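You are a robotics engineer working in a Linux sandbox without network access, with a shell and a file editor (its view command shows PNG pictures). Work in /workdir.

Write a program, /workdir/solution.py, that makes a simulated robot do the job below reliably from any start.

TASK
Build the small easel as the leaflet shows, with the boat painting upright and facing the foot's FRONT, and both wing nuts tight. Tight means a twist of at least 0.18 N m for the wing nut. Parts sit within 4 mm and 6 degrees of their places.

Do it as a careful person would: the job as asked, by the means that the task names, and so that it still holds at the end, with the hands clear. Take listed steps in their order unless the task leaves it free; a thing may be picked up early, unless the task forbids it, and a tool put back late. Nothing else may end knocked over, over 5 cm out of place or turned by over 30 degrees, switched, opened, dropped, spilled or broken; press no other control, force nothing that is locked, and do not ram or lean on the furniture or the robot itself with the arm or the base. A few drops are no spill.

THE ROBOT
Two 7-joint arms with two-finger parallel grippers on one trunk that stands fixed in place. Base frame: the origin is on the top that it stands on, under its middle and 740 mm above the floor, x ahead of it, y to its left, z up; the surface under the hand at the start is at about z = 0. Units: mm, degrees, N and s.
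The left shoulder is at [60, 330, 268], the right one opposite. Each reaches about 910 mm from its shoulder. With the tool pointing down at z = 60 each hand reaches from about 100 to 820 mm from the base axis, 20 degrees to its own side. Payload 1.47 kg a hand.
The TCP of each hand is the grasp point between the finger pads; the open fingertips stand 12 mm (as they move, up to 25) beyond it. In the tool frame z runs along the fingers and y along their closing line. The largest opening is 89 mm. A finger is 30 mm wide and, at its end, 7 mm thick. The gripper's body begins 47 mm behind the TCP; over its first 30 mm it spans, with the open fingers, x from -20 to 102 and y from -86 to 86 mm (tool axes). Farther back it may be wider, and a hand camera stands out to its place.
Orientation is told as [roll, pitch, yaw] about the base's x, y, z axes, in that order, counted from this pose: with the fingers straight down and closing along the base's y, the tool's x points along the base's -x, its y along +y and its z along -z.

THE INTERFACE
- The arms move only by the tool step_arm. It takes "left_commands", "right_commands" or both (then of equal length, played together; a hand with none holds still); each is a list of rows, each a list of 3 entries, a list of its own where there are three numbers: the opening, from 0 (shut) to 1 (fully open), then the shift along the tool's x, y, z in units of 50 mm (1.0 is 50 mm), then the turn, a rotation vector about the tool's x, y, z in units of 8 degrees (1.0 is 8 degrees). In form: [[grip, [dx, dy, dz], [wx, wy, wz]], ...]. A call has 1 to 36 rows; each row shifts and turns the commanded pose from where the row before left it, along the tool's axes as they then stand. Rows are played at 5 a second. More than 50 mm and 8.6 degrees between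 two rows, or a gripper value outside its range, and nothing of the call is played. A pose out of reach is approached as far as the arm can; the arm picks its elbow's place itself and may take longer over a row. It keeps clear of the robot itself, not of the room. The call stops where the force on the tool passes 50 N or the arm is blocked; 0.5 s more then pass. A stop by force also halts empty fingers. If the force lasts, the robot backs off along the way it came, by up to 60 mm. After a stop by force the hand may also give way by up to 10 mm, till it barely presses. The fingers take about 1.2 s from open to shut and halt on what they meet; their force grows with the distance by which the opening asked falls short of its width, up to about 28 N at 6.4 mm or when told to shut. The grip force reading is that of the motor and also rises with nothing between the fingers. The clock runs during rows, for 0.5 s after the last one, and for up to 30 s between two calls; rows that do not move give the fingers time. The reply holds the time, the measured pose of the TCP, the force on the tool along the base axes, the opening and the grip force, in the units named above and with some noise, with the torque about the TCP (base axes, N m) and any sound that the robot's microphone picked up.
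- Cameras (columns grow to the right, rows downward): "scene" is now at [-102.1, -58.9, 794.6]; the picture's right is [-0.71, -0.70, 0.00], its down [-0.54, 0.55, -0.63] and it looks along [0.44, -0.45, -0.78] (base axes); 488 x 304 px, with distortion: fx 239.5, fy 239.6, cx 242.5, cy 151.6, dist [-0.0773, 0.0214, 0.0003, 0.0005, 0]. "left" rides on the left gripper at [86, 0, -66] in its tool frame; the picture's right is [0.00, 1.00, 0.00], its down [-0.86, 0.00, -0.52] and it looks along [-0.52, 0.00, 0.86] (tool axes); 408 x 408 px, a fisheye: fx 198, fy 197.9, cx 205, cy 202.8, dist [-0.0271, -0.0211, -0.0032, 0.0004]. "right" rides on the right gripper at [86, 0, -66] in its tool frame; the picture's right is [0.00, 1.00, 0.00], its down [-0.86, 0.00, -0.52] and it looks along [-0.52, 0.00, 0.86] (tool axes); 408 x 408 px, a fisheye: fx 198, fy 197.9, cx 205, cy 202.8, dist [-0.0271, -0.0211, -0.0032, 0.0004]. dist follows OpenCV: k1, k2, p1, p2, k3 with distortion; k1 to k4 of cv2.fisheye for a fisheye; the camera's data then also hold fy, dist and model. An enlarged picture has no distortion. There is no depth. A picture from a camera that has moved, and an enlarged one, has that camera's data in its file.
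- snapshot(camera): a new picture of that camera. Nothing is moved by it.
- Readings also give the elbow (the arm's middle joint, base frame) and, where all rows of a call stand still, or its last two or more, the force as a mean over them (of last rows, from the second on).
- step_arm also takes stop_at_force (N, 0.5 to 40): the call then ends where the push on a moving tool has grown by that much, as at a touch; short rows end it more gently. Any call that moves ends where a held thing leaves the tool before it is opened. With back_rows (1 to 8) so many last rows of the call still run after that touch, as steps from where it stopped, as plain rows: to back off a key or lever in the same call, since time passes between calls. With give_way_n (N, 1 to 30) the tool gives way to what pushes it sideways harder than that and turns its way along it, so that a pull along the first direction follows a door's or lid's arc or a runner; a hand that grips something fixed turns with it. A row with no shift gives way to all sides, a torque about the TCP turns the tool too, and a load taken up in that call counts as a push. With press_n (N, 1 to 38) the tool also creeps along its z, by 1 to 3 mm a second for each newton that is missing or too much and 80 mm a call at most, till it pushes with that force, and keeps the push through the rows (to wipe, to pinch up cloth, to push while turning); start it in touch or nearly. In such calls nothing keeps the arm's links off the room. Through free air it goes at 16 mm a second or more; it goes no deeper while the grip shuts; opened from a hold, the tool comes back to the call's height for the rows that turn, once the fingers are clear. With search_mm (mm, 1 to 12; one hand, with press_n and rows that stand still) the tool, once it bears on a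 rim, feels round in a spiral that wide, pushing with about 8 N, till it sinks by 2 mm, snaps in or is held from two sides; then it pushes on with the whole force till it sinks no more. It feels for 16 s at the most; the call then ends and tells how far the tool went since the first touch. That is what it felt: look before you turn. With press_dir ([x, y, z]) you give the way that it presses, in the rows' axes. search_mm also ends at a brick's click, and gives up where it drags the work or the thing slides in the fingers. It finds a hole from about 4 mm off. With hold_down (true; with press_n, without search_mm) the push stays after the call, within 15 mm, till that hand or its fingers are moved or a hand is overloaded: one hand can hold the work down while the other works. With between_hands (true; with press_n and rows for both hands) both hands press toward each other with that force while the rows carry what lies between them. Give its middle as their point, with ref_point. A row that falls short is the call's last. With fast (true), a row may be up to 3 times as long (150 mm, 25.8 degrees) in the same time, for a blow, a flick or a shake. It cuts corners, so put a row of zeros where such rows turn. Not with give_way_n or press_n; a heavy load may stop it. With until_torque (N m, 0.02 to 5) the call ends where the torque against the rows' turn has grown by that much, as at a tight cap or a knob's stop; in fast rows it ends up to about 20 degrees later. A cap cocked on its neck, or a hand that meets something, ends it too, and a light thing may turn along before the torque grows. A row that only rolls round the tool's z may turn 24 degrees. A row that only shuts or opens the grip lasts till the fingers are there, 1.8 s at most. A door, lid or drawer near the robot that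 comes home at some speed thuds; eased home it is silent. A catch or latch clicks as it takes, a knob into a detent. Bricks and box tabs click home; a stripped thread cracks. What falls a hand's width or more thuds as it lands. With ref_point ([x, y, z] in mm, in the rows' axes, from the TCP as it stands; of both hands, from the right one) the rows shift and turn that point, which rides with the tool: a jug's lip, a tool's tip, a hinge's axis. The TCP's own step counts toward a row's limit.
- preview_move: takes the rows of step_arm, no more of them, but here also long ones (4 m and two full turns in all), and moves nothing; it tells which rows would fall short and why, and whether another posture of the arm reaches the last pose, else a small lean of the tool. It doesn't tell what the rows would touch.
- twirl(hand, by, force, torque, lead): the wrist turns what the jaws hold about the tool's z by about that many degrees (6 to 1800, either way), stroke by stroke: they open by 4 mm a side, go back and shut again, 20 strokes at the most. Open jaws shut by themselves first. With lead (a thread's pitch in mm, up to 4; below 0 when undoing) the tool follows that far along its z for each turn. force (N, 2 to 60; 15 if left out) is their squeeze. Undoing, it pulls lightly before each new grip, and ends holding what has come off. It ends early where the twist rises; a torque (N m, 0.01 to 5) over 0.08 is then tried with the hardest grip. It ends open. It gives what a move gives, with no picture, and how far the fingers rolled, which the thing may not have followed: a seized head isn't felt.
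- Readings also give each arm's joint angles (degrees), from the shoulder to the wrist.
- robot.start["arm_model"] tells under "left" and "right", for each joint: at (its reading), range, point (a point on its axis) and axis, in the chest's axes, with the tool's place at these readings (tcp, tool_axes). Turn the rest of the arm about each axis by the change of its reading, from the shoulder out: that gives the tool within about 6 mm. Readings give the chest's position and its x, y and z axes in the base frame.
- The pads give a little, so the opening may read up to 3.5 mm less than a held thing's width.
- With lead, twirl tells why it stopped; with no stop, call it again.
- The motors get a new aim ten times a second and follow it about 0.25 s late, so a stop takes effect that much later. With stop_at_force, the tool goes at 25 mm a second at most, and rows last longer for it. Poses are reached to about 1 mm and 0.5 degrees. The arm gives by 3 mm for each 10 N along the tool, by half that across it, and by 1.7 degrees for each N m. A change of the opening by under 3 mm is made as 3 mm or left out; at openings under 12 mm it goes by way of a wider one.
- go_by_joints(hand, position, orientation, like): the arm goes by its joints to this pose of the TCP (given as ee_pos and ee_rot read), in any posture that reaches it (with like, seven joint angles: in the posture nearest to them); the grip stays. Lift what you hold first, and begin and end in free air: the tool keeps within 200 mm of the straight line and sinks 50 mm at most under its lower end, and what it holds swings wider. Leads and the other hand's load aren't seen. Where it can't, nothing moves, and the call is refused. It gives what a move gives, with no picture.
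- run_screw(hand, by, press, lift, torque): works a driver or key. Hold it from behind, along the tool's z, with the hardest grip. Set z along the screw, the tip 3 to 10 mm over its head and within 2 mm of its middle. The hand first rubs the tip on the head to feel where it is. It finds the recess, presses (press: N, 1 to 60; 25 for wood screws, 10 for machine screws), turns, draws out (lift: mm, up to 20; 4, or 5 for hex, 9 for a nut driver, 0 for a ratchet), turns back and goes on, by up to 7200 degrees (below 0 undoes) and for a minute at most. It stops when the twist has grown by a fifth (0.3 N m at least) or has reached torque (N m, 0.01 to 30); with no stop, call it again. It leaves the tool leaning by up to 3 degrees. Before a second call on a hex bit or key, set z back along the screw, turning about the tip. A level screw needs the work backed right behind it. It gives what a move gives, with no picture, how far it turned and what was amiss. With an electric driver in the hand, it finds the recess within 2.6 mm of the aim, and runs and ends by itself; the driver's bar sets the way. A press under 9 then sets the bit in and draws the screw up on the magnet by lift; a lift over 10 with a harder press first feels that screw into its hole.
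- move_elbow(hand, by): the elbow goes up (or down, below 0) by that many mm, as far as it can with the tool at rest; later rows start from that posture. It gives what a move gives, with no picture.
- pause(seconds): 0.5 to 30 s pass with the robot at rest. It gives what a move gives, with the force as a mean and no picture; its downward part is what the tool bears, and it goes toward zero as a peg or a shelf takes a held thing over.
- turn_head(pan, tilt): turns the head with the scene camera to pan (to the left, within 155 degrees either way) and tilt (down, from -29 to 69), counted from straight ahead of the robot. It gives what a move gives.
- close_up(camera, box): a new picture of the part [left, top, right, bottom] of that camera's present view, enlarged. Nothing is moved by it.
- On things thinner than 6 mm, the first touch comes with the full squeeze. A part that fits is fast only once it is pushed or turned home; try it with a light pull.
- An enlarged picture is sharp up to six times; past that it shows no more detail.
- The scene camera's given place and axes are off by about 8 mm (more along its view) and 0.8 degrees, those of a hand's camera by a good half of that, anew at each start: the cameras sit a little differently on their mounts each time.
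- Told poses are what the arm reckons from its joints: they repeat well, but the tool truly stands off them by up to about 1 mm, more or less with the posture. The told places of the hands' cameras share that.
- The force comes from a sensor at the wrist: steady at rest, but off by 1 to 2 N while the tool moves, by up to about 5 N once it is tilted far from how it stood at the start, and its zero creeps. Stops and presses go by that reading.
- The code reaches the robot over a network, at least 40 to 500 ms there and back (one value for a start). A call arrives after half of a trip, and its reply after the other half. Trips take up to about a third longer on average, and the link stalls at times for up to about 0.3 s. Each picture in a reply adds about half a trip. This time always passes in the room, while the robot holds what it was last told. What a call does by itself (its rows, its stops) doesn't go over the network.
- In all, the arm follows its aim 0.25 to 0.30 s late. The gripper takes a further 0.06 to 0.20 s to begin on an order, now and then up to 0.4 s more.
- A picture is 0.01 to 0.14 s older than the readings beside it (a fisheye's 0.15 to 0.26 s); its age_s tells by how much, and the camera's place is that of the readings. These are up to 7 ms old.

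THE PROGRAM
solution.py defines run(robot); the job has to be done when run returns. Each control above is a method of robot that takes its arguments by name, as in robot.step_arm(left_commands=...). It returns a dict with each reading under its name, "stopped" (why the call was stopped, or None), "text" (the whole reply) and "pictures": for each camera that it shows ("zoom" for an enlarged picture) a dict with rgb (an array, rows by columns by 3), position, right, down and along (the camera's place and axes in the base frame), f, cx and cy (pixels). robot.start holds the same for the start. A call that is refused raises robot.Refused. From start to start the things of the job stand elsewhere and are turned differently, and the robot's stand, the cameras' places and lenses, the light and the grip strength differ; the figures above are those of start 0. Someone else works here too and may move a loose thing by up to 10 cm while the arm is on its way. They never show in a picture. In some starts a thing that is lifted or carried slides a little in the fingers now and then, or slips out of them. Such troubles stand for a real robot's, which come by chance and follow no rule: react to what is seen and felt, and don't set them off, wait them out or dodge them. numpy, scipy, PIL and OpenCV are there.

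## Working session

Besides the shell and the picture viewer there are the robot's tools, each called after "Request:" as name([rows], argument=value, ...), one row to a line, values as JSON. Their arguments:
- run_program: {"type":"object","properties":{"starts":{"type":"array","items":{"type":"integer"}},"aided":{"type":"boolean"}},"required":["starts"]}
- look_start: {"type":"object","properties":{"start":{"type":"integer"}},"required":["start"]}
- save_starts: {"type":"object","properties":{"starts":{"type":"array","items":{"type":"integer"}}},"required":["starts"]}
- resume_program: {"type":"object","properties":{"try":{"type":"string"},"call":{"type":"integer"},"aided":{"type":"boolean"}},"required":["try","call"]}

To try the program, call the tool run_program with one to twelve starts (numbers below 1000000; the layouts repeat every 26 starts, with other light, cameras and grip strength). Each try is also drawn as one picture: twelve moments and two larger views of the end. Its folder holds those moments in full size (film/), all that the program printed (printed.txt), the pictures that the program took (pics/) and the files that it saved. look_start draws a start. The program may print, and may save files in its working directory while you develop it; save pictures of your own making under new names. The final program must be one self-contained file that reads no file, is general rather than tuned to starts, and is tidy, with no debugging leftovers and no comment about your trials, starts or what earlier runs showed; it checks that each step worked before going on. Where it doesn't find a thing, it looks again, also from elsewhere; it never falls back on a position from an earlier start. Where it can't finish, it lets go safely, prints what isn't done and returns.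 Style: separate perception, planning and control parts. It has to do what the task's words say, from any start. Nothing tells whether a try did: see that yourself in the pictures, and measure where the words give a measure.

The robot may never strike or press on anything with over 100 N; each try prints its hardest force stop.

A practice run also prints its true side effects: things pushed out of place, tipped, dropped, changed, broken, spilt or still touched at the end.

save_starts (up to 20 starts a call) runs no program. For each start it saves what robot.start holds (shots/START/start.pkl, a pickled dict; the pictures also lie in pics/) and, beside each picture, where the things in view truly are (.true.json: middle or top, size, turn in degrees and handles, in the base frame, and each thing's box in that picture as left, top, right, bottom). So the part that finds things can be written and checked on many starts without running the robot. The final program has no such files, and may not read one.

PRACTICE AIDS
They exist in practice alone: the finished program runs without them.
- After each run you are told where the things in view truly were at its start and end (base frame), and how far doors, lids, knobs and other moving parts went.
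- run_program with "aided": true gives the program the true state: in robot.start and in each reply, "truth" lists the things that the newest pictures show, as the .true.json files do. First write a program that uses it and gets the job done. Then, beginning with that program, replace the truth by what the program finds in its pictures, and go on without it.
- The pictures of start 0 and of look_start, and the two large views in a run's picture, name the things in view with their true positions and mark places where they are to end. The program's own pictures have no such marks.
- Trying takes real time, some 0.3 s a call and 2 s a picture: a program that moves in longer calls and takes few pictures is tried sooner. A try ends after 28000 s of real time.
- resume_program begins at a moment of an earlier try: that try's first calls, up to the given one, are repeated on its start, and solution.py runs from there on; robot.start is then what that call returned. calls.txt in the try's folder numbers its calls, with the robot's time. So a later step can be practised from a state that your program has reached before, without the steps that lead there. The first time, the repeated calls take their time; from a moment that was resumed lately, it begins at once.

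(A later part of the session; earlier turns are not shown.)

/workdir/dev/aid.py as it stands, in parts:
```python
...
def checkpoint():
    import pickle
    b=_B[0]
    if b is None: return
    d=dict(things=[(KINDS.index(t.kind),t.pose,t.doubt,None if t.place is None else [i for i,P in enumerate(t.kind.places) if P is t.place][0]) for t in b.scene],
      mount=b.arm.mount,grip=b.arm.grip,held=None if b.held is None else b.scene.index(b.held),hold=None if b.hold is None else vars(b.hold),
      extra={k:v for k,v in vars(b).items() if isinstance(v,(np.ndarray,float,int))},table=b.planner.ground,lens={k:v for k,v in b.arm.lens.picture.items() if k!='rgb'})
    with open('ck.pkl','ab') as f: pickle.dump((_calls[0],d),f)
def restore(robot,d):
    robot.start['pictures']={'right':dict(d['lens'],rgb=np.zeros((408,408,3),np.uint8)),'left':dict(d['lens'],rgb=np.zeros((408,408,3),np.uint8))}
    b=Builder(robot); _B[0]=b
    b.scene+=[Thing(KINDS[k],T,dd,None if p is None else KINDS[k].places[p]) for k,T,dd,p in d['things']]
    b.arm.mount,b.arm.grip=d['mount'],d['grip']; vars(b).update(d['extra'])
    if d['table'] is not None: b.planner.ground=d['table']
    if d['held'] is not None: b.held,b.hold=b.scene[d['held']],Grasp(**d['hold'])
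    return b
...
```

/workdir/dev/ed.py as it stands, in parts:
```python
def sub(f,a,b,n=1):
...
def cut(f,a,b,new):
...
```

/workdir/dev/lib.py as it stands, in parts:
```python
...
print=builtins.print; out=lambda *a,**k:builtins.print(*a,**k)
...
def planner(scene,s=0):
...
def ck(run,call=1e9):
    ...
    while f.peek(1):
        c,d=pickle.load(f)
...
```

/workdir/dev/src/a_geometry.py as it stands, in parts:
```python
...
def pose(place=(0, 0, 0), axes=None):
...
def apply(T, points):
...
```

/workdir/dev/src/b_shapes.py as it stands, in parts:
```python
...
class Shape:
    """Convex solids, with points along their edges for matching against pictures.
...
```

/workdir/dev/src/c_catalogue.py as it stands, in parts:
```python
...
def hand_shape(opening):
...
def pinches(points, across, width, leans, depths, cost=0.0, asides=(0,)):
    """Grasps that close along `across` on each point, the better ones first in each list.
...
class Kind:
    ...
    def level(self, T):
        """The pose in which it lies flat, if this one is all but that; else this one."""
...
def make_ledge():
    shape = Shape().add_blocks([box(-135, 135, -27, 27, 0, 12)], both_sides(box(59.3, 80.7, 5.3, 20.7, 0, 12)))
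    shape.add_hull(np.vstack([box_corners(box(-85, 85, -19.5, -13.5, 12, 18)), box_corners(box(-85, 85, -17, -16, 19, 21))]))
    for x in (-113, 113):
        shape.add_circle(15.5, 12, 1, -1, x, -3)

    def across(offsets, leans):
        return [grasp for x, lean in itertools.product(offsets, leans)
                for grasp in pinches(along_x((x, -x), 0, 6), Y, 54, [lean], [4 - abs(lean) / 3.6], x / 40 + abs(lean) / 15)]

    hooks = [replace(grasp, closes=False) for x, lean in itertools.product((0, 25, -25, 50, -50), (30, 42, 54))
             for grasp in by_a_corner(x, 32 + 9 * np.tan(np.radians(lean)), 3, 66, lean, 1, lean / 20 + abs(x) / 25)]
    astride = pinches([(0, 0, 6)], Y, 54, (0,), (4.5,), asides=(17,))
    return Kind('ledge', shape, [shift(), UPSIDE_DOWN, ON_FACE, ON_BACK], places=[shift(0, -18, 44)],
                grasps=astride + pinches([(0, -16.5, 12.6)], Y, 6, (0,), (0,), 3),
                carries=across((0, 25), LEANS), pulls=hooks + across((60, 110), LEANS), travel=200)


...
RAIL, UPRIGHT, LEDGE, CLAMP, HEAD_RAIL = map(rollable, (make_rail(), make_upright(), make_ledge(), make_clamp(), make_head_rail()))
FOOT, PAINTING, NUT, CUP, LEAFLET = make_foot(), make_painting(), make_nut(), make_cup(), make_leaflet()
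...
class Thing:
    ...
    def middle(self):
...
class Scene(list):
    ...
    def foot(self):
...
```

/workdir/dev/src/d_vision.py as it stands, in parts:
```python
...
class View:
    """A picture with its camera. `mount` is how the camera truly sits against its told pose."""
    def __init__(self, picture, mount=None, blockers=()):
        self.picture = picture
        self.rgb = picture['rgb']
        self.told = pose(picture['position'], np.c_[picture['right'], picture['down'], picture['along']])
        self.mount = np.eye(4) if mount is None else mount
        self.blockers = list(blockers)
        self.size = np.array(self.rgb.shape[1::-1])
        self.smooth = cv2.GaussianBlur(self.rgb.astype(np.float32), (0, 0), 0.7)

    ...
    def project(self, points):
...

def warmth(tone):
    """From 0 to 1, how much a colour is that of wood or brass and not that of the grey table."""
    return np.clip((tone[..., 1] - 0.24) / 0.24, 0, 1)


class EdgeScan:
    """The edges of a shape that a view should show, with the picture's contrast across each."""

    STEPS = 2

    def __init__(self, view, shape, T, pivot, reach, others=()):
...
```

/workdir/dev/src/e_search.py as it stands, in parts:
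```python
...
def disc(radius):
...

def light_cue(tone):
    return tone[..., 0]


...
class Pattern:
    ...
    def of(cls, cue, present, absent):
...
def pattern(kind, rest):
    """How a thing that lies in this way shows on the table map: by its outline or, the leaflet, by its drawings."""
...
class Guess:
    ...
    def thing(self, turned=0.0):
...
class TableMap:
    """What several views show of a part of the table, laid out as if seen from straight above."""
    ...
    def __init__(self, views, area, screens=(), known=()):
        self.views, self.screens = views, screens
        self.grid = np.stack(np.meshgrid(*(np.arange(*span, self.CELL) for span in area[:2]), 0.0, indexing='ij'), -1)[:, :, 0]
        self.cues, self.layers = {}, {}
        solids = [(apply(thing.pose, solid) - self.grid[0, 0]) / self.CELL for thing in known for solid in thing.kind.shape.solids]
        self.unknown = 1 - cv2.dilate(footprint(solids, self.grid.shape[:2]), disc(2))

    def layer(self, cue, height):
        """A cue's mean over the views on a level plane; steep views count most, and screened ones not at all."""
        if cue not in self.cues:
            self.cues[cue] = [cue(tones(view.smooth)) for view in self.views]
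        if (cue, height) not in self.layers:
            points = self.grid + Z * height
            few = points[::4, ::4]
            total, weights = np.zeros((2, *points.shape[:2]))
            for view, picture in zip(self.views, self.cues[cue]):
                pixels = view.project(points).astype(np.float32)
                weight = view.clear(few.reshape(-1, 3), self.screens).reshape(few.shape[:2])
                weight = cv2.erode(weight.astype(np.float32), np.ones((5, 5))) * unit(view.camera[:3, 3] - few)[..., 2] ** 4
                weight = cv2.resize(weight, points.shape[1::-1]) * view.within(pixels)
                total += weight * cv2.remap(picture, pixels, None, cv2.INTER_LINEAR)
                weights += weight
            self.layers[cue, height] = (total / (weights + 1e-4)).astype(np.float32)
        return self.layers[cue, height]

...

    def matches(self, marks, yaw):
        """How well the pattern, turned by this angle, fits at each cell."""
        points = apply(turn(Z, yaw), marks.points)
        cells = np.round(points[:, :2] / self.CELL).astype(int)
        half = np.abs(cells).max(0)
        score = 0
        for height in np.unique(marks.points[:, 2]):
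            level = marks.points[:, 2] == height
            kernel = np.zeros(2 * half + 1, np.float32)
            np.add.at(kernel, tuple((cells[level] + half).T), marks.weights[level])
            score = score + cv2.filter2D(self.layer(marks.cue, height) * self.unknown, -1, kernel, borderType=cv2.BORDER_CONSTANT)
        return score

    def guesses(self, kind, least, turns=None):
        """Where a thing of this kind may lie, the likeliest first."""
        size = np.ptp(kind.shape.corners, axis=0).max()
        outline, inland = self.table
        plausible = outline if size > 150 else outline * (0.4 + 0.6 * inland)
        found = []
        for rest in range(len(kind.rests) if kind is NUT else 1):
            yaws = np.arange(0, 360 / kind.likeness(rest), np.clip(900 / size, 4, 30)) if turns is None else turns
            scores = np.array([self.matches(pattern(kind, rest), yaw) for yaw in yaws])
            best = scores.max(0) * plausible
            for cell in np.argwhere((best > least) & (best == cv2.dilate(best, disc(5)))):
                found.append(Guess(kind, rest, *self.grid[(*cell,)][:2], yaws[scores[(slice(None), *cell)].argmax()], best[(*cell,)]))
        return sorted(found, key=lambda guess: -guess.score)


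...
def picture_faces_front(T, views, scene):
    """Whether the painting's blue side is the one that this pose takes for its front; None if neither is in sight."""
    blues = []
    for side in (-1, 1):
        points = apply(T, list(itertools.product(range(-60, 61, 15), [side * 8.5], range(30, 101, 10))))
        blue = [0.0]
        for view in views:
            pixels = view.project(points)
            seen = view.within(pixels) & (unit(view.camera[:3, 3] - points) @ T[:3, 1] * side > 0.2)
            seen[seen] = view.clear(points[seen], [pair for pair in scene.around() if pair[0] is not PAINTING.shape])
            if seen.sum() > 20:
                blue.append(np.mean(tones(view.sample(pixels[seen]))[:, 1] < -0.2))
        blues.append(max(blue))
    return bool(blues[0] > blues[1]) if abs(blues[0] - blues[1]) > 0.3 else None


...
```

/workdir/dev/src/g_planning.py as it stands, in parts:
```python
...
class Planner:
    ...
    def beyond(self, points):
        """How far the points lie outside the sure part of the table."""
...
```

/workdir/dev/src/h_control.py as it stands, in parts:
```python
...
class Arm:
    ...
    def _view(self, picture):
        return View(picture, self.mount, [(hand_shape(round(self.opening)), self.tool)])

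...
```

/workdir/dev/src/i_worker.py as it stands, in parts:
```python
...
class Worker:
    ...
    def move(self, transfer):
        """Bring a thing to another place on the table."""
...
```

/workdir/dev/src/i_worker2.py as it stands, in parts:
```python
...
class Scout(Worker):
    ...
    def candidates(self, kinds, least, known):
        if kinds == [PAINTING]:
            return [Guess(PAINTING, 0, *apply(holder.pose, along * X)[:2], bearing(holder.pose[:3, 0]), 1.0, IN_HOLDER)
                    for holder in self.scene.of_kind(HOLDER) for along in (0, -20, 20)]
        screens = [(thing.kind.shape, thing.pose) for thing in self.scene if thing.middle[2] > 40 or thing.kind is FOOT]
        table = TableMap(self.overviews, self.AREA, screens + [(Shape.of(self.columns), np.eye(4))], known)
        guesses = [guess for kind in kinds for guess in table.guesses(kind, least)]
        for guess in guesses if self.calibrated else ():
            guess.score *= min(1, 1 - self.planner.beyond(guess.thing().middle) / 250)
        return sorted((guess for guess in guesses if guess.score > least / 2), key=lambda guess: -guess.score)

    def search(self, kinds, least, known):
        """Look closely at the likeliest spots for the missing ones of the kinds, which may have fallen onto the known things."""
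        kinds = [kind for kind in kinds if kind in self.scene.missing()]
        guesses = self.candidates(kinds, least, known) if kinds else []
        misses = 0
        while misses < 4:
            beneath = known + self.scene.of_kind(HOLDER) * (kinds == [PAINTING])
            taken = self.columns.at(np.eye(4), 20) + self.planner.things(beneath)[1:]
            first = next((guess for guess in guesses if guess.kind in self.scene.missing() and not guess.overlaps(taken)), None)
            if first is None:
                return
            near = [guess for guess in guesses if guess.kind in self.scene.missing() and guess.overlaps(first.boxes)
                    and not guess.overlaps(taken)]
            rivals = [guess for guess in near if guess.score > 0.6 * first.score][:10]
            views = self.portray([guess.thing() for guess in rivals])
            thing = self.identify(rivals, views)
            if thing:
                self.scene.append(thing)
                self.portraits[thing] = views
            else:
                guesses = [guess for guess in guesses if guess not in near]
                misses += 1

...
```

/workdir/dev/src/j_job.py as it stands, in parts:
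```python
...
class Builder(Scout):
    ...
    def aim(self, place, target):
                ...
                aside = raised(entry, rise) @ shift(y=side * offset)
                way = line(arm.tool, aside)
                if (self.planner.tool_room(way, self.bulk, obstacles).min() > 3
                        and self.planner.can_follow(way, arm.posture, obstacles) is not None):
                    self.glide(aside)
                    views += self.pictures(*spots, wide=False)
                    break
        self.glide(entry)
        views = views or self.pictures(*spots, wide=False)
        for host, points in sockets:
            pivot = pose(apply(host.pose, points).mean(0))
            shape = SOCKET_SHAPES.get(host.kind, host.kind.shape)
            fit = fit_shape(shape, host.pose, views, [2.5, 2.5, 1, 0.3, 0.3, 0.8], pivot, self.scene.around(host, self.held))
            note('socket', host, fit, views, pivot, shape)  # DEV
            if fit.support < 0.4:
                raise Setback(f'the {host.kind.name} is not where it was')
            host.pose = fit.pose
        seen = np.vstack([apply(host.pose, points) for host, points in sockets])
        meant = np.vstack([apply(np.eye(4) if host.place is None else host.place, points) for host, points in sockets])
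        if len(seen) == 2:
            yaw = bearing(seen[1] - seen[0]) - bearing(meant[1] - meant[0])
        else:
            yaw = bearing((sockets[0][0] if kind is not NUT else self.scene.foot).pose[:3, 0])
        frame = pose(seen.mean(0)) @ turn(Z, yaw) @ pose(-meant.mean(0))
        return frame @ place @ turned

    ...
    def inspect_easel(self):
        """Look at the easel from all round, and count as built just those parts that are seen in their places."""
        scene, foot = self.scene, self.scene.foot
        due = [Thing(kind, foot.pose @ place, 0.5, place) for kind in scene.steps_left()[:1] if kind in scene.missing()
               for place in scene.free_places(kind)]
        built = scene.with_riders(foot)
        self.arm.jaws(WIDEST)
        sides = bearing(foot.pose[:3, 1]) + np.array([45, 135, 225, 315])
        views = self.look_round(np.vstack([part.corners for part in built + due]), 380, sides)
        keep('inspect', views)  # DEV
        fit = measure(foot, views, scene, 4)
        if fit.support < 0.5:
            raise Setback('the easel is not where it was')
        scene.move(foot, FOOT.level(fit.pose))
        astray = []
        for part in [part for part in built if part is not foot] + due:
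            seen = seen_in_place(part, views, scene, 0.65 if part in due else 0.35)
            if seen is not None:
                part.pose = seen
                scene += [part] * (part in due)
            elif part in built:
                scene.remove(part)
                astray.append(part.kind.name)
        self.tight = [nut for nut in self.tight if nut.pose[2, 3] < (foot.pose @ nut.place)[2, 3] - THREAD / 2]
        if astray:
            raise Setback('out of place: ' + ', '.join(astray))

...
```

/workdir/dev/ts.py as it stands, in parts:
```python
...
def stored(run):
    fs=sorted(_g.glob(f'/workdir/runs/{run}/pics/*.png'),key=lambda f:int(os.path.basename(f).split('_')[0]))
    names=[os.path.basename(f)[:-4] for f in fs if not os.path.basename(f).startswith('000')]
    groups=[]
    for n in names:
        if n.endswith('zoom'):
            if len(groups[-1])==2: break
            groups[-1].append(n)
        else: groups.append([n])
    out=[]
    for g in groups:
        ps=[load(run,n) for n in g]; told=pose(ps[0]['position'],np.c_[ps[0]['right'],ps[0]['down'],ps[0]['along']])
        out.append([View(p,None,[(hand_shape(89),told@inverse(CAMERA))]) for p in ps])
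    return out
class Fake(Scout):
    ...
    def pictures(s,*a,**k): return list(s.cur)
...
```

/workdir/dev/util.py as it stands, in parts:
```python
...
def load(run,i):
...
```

View /workdir/dev/m.png

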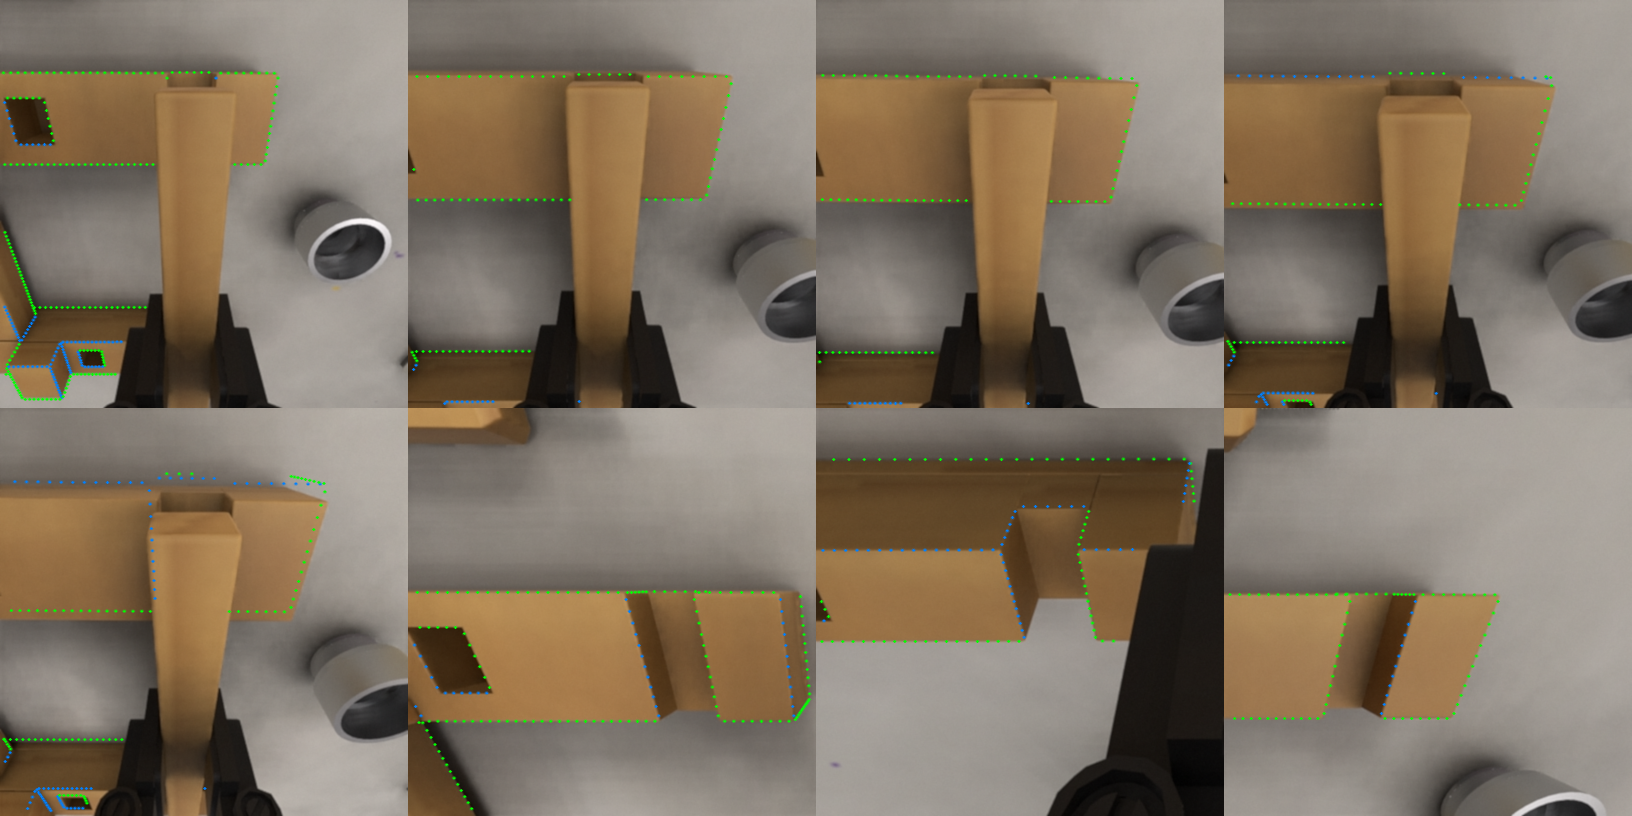

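```bash
cd /workdir/dev; python - <<'E'
import glob,re,collections
S=collections.defaultdict(list)
for d in sorted(glob.glob('/workdir/runs/04[5-9]_*')+glob.glob('/workdir/runs/05[0-9]_*')):
    try: L=open(d+'/log.txt').read().splitlines()
    except FileNotFoundError: continue
    k=None;n=0
    for l in L+['[0] plan end 0']:
        m=re.match(r'\[\d+\] plan ([a-z ]+) ',l)
        if m:
            if k and n: S[k].append(n)
            k=m.group(1);n=0
        n+=bool(re.match(r'\[\d+\] down',l))
for k in S: print(k,sorted(collections.Counter(S[k]).items()))
E
python - <<'E'
from ed import *
S='src/i_worker2.py'
# white balance
sub(D,'''def warmth(tone):
    """From 0 to 1, how much a colour is that of wood or brass and not that of the grey table."""
    return np.clip((tone[..., 1] - 0.24) / 0.24, 0, 1)''','''def warmth(tone):
    """From 0 to 1, how much a colour is that of wood or brass and not that of the grey table."""
    return np.clip((tone[..., 1] - 0.17) / 0.24, 0, 1)


def white_balance(rgb):
    """The gains that take the colour cast out of a camera's pictures, from one whose lighter half is mostly grey."""
    pixels = rgb.reshape(-1, 3).astype(float)
    light = pixels[pixels.sum(1) >= np.percentile(pixels.sum(1), 60)] + 1
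    return 1 / np.median(light / light.mean(1, keepdims=True), 0)''')
sub(E,"[:, 1] < -0.2))","[:, 1] < -0.25))")
sub(H,"""        self.mount = np.eye(4)
""","""        self.gains = white_balance(self.lens.rgb)
        self.mount = np.eye(4)
""")
sub(H,"""        return View(picture, self.mount, [(hand_shape(round(self.opening)), self.tool)])""",
"""        balanced = np.uint8(np.clip(picture['rgb'] * self.gains + 0.5, 0, 255))
        return View(dict(picture, rgb=balanced), self.mount, [(hand_shape(round(self.opening)), self.tool)])""")
sub('aid.py',"lens={k:v","gains=b.arm.gains,lens={k:v")
sub('aid.py',"    b.arm.mount,b.arm.grip=d['mount'],d['grip'];","    b.arm.gains=d.get('gains',np.ones(3)); b.arm.mount,b.arm.grip=d['mount'],d['grip'];")
sub('ts.py',"ps=[load(run,n) for n in g];","ps=[load(run,n) for n in g]; ps=[dict(p,rgb=np.uint8(np.clip(p['rgb']*gains+.5,0,255))) for p in ps];")
sub('ts.py',"    out=[]\n    for g in groups","    out=[]; gains=white_balance(cv2.imread(f'/workdir/runs/{run}/pics/000_right.png')[:,:,::-1])\n    for g in groups")
# the lip is a last resort; the built parts stay where the foot has them
sub(C,"pinches([(0, -16.5, 12.6)], Y, 6, (0,), (0,), 3)","pinches([(0, -16.5, 12.6)], Y, 6, (0,), (0,), 9)")
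sub(J,"""            host.pose = fit.pose
        seen = np.vstack([apply(host.pose, points) for host, points in sockets])
""","""            seen += list(apply(fit.pose, points))
            self.scene.move(host, host.kind.level(fit.pose))
""")
sub(J,"""        views = views or self.pictures(*spots, wide=False)
""","""        views = views or self.pictures(*spots, wide=False)
        seen = []
""")
sub(J,"frame = pose(seen.mean(0)) @","frame = pose(np.mean(seen, 0)) @")
sub(J,"                part.pose = seen\n","                part.pose = foot.pose @ part.place if part.kind is UPRIGHT else seen\n")
# known things are masked in the pictures; a fallen thing may lie on a raised plane
sub(E,'''def light_cue(tone):''','''def silhouettes(view, things):
    """The pixels of a view that the things cover."""
    covered = np.zeros(view.size[::-1], np.uint8)
    for corners in (apply(thing.pose, solid) for thing in things for solid in thing.kind.shape.solids):
        pixels = view.project((corners[:, None] + corners).reshape(-1, 3) / 2)
        cv2.fillConvexPoly(covered, cv2.convexHull(np.int32(pixels.round())), 1)
    return cv2.dilate(covered, disc(1))


def light_cue(tone):''')
cut(E,"        solids = [(apply(thing.pose, solid) - self.grid","\n    def layer","""        self.unexplained = [np.float32(1 - silhouettes(view, known)) for view in views]
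""")
sub(E,'''        """A cue's mean over the views on a level plane; steep views count most, and screened ones not at all."""''',
'''        """A cue's mean over the views on a level plane, but for what the known things explain.

        Steep views count most, and screened ones not at all.
        """''')
sub(E,"for view, picture in zip(self.views, self.cues[cue]):","for view, picture, unexplained in zip(self.views, self.cues[cue], self.unexplained):")
sub(E,"""                total += weight * cv2.remap(picture, pixels, None, cv2.INTER_LINEAR)
                weights += weight
""","""                share = 1 if cue is light_cue else cv2.remap(unexplained, pixels, None, cv2.INTER_LINEAR)
                total += weight * share * cv2.remap(picture, pixels, None, cv2.INTER_LINEAR)
                weights += weight * (0.15 + 0.85 * share)
""")
sub(E,'''    def matches(self, marks, yaw):
        """How well the pattern, turned by this angle, fits at each cell."""''','''    def matches(self, marks, yaw, lift):
        """How well the pattern, turned by this angle and lifted by so much, fits at each cell."""''')
sub(E,"self.layer(marks.cue, height) * self.unknown,","self.layer(marks.cue, height + lift),")
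sub(E,"def guesses(self, kind, least, turns=None):","def guesses(self, kind, least, turns=None, lifts=(0,)):")
sub(E,"scores = np.array([self.matches(pattern(kind, rest), yaw) for yaw in yaws])","scores = np.max([[self.matches(pattern(kind, rest), yaw, lift) for yaw in yaws] for lift in lifts], 0)")
cut(S,"        screens = [(thing.kind.shape","\n    def search","""        screens = [(thing.kind.shape, thing.pose) for thing in self.scene
                   if thing not in known and (thing.middle[2] > 40 or thing.kind is FOOT)]
        table = TableMap(self.overviews, self.AREA, screens + [(Shape.of(self.columns), np.eye(4))], known)
        if not self.calibrated:
            return sorted((guess for kind in kinds for guess in table.guesses(kind, least)), key=lambda guess: -guess.score)
        guesses = [guess for kind in kinds for guess in table.guesses(kind, least / 2, lifts=(0, 26))]
        for guess in guesses:
            guess.score *= min(1, 1 - self.planner.beyond(guess.thing().middle) / 250)
        return sorted((guess for guess in guesses if guess.score > least / 2), key=lambda guess: -guess.score)
""")
E
cat > tm.py <<'E'
# candidates in a later survey: RUN:FIRSTCALL:LASTCALL:KIND
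from lib import *
import ts,glob as _g
def later(run,c0,c1):
    calls={}
    fs=sorted(_g.glob(f'/workdir/runs/{run}/pics/*_right.png'),key=lambda f:int(os.path.basename(f).split('_')[0]))
    return fs
for a in sys.argv[1:]:
    run,call,kind=a.split(':'); call=int(call); kind=globals()[kind]
    C=[l.split() for l in open(f'/workdir/runs/{run}/calls.txt')]
    scene,pl,c=ck(run,call); scene[:]=[t for i,t in enumerate(scene) if i!=c['held']]
    fs=sorted((f for f in _g.glob(f'/workdir/runs/{run}/pics/*.png') if not os.path.basename(f).startswith('000')),key=lambda f:int(os.path.basename(f).split('_')[0]))
    print(len(fs),[os.path.basename(f) for f in fs[:3]],sum(x[-1] in('snapshot','close_up') for x in C),C[0])
E
python tm.py 059_start160:375:LEDGE; ls ../runs/059_start160/pics | sed -n 1,12p
```

```text
back rail [(1, 21), (2, 3), (3, 4), (4, 6), (6, 2), (7, 2), (9, 1), (10, 1), (12, 6)]
upright [(1, 76), (2, 2), (3, 1), (5, 1), (16, 2)]
ledge [(1, 38)]
painting [(1, 37), (2, 1)]
canvas clamp [(1, 39)]
head rail [(1, 38)]
wing nut [(1, 75)]
dipper cup [(1, 72), (2, 1)]
212 ['015_right.png', '018_right.png', '022_right.png'] 212 ['1', '0.9', 's', 'step_arm']
000_left.json
000_left.png
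000_right.json
000_right.png
000_scene.json
000_scene.png
015_right.json
015_right.png
018_right.json
018_right.png
022_right.json
022_right.png
```

```bash
cd /workdir/dev; ls; wc -l src/*; ls runs | tail -30
```

```text
aid.py
base.py
build.py
d2.py
d3.py
d4.py
dims.py
ed.py
kin0.py
lay.png
layouts.py
lib.py
lib0.py
m.png
m2.png
models0.py
mont.py
o.png
o2.py
ortho.py
pre.py
rec.out
rep.py
src
t.py
t2.py
tb.py
tc.py
td.py
tf.py
tgap.py
tk.py
tl.py
tl2.py
tm.py
tp.py
tplan.new
tplan.out
tplan.py
tq.py
tr.py
ts.py
tw.py
util.py
x1.py
x2.py
x3.py
x4.py
x5.py
x6.py
x7.py
x8.py
x9.py
    95 src/a_geometry.py
   187 src/b_shapes.py
   332 src/c_catalogue.py
   247 src/d_vision.py
   298 src/e_search.py
   107 src/f_kinematics.py
   526 src/g_planning.py
   143 src/h_control.py
   272 src/i_worker.py
   170 src/i_worker2.py
   294 src/j_job.py
  2671 totalls: cannot access 'runs': No such file or directory
```

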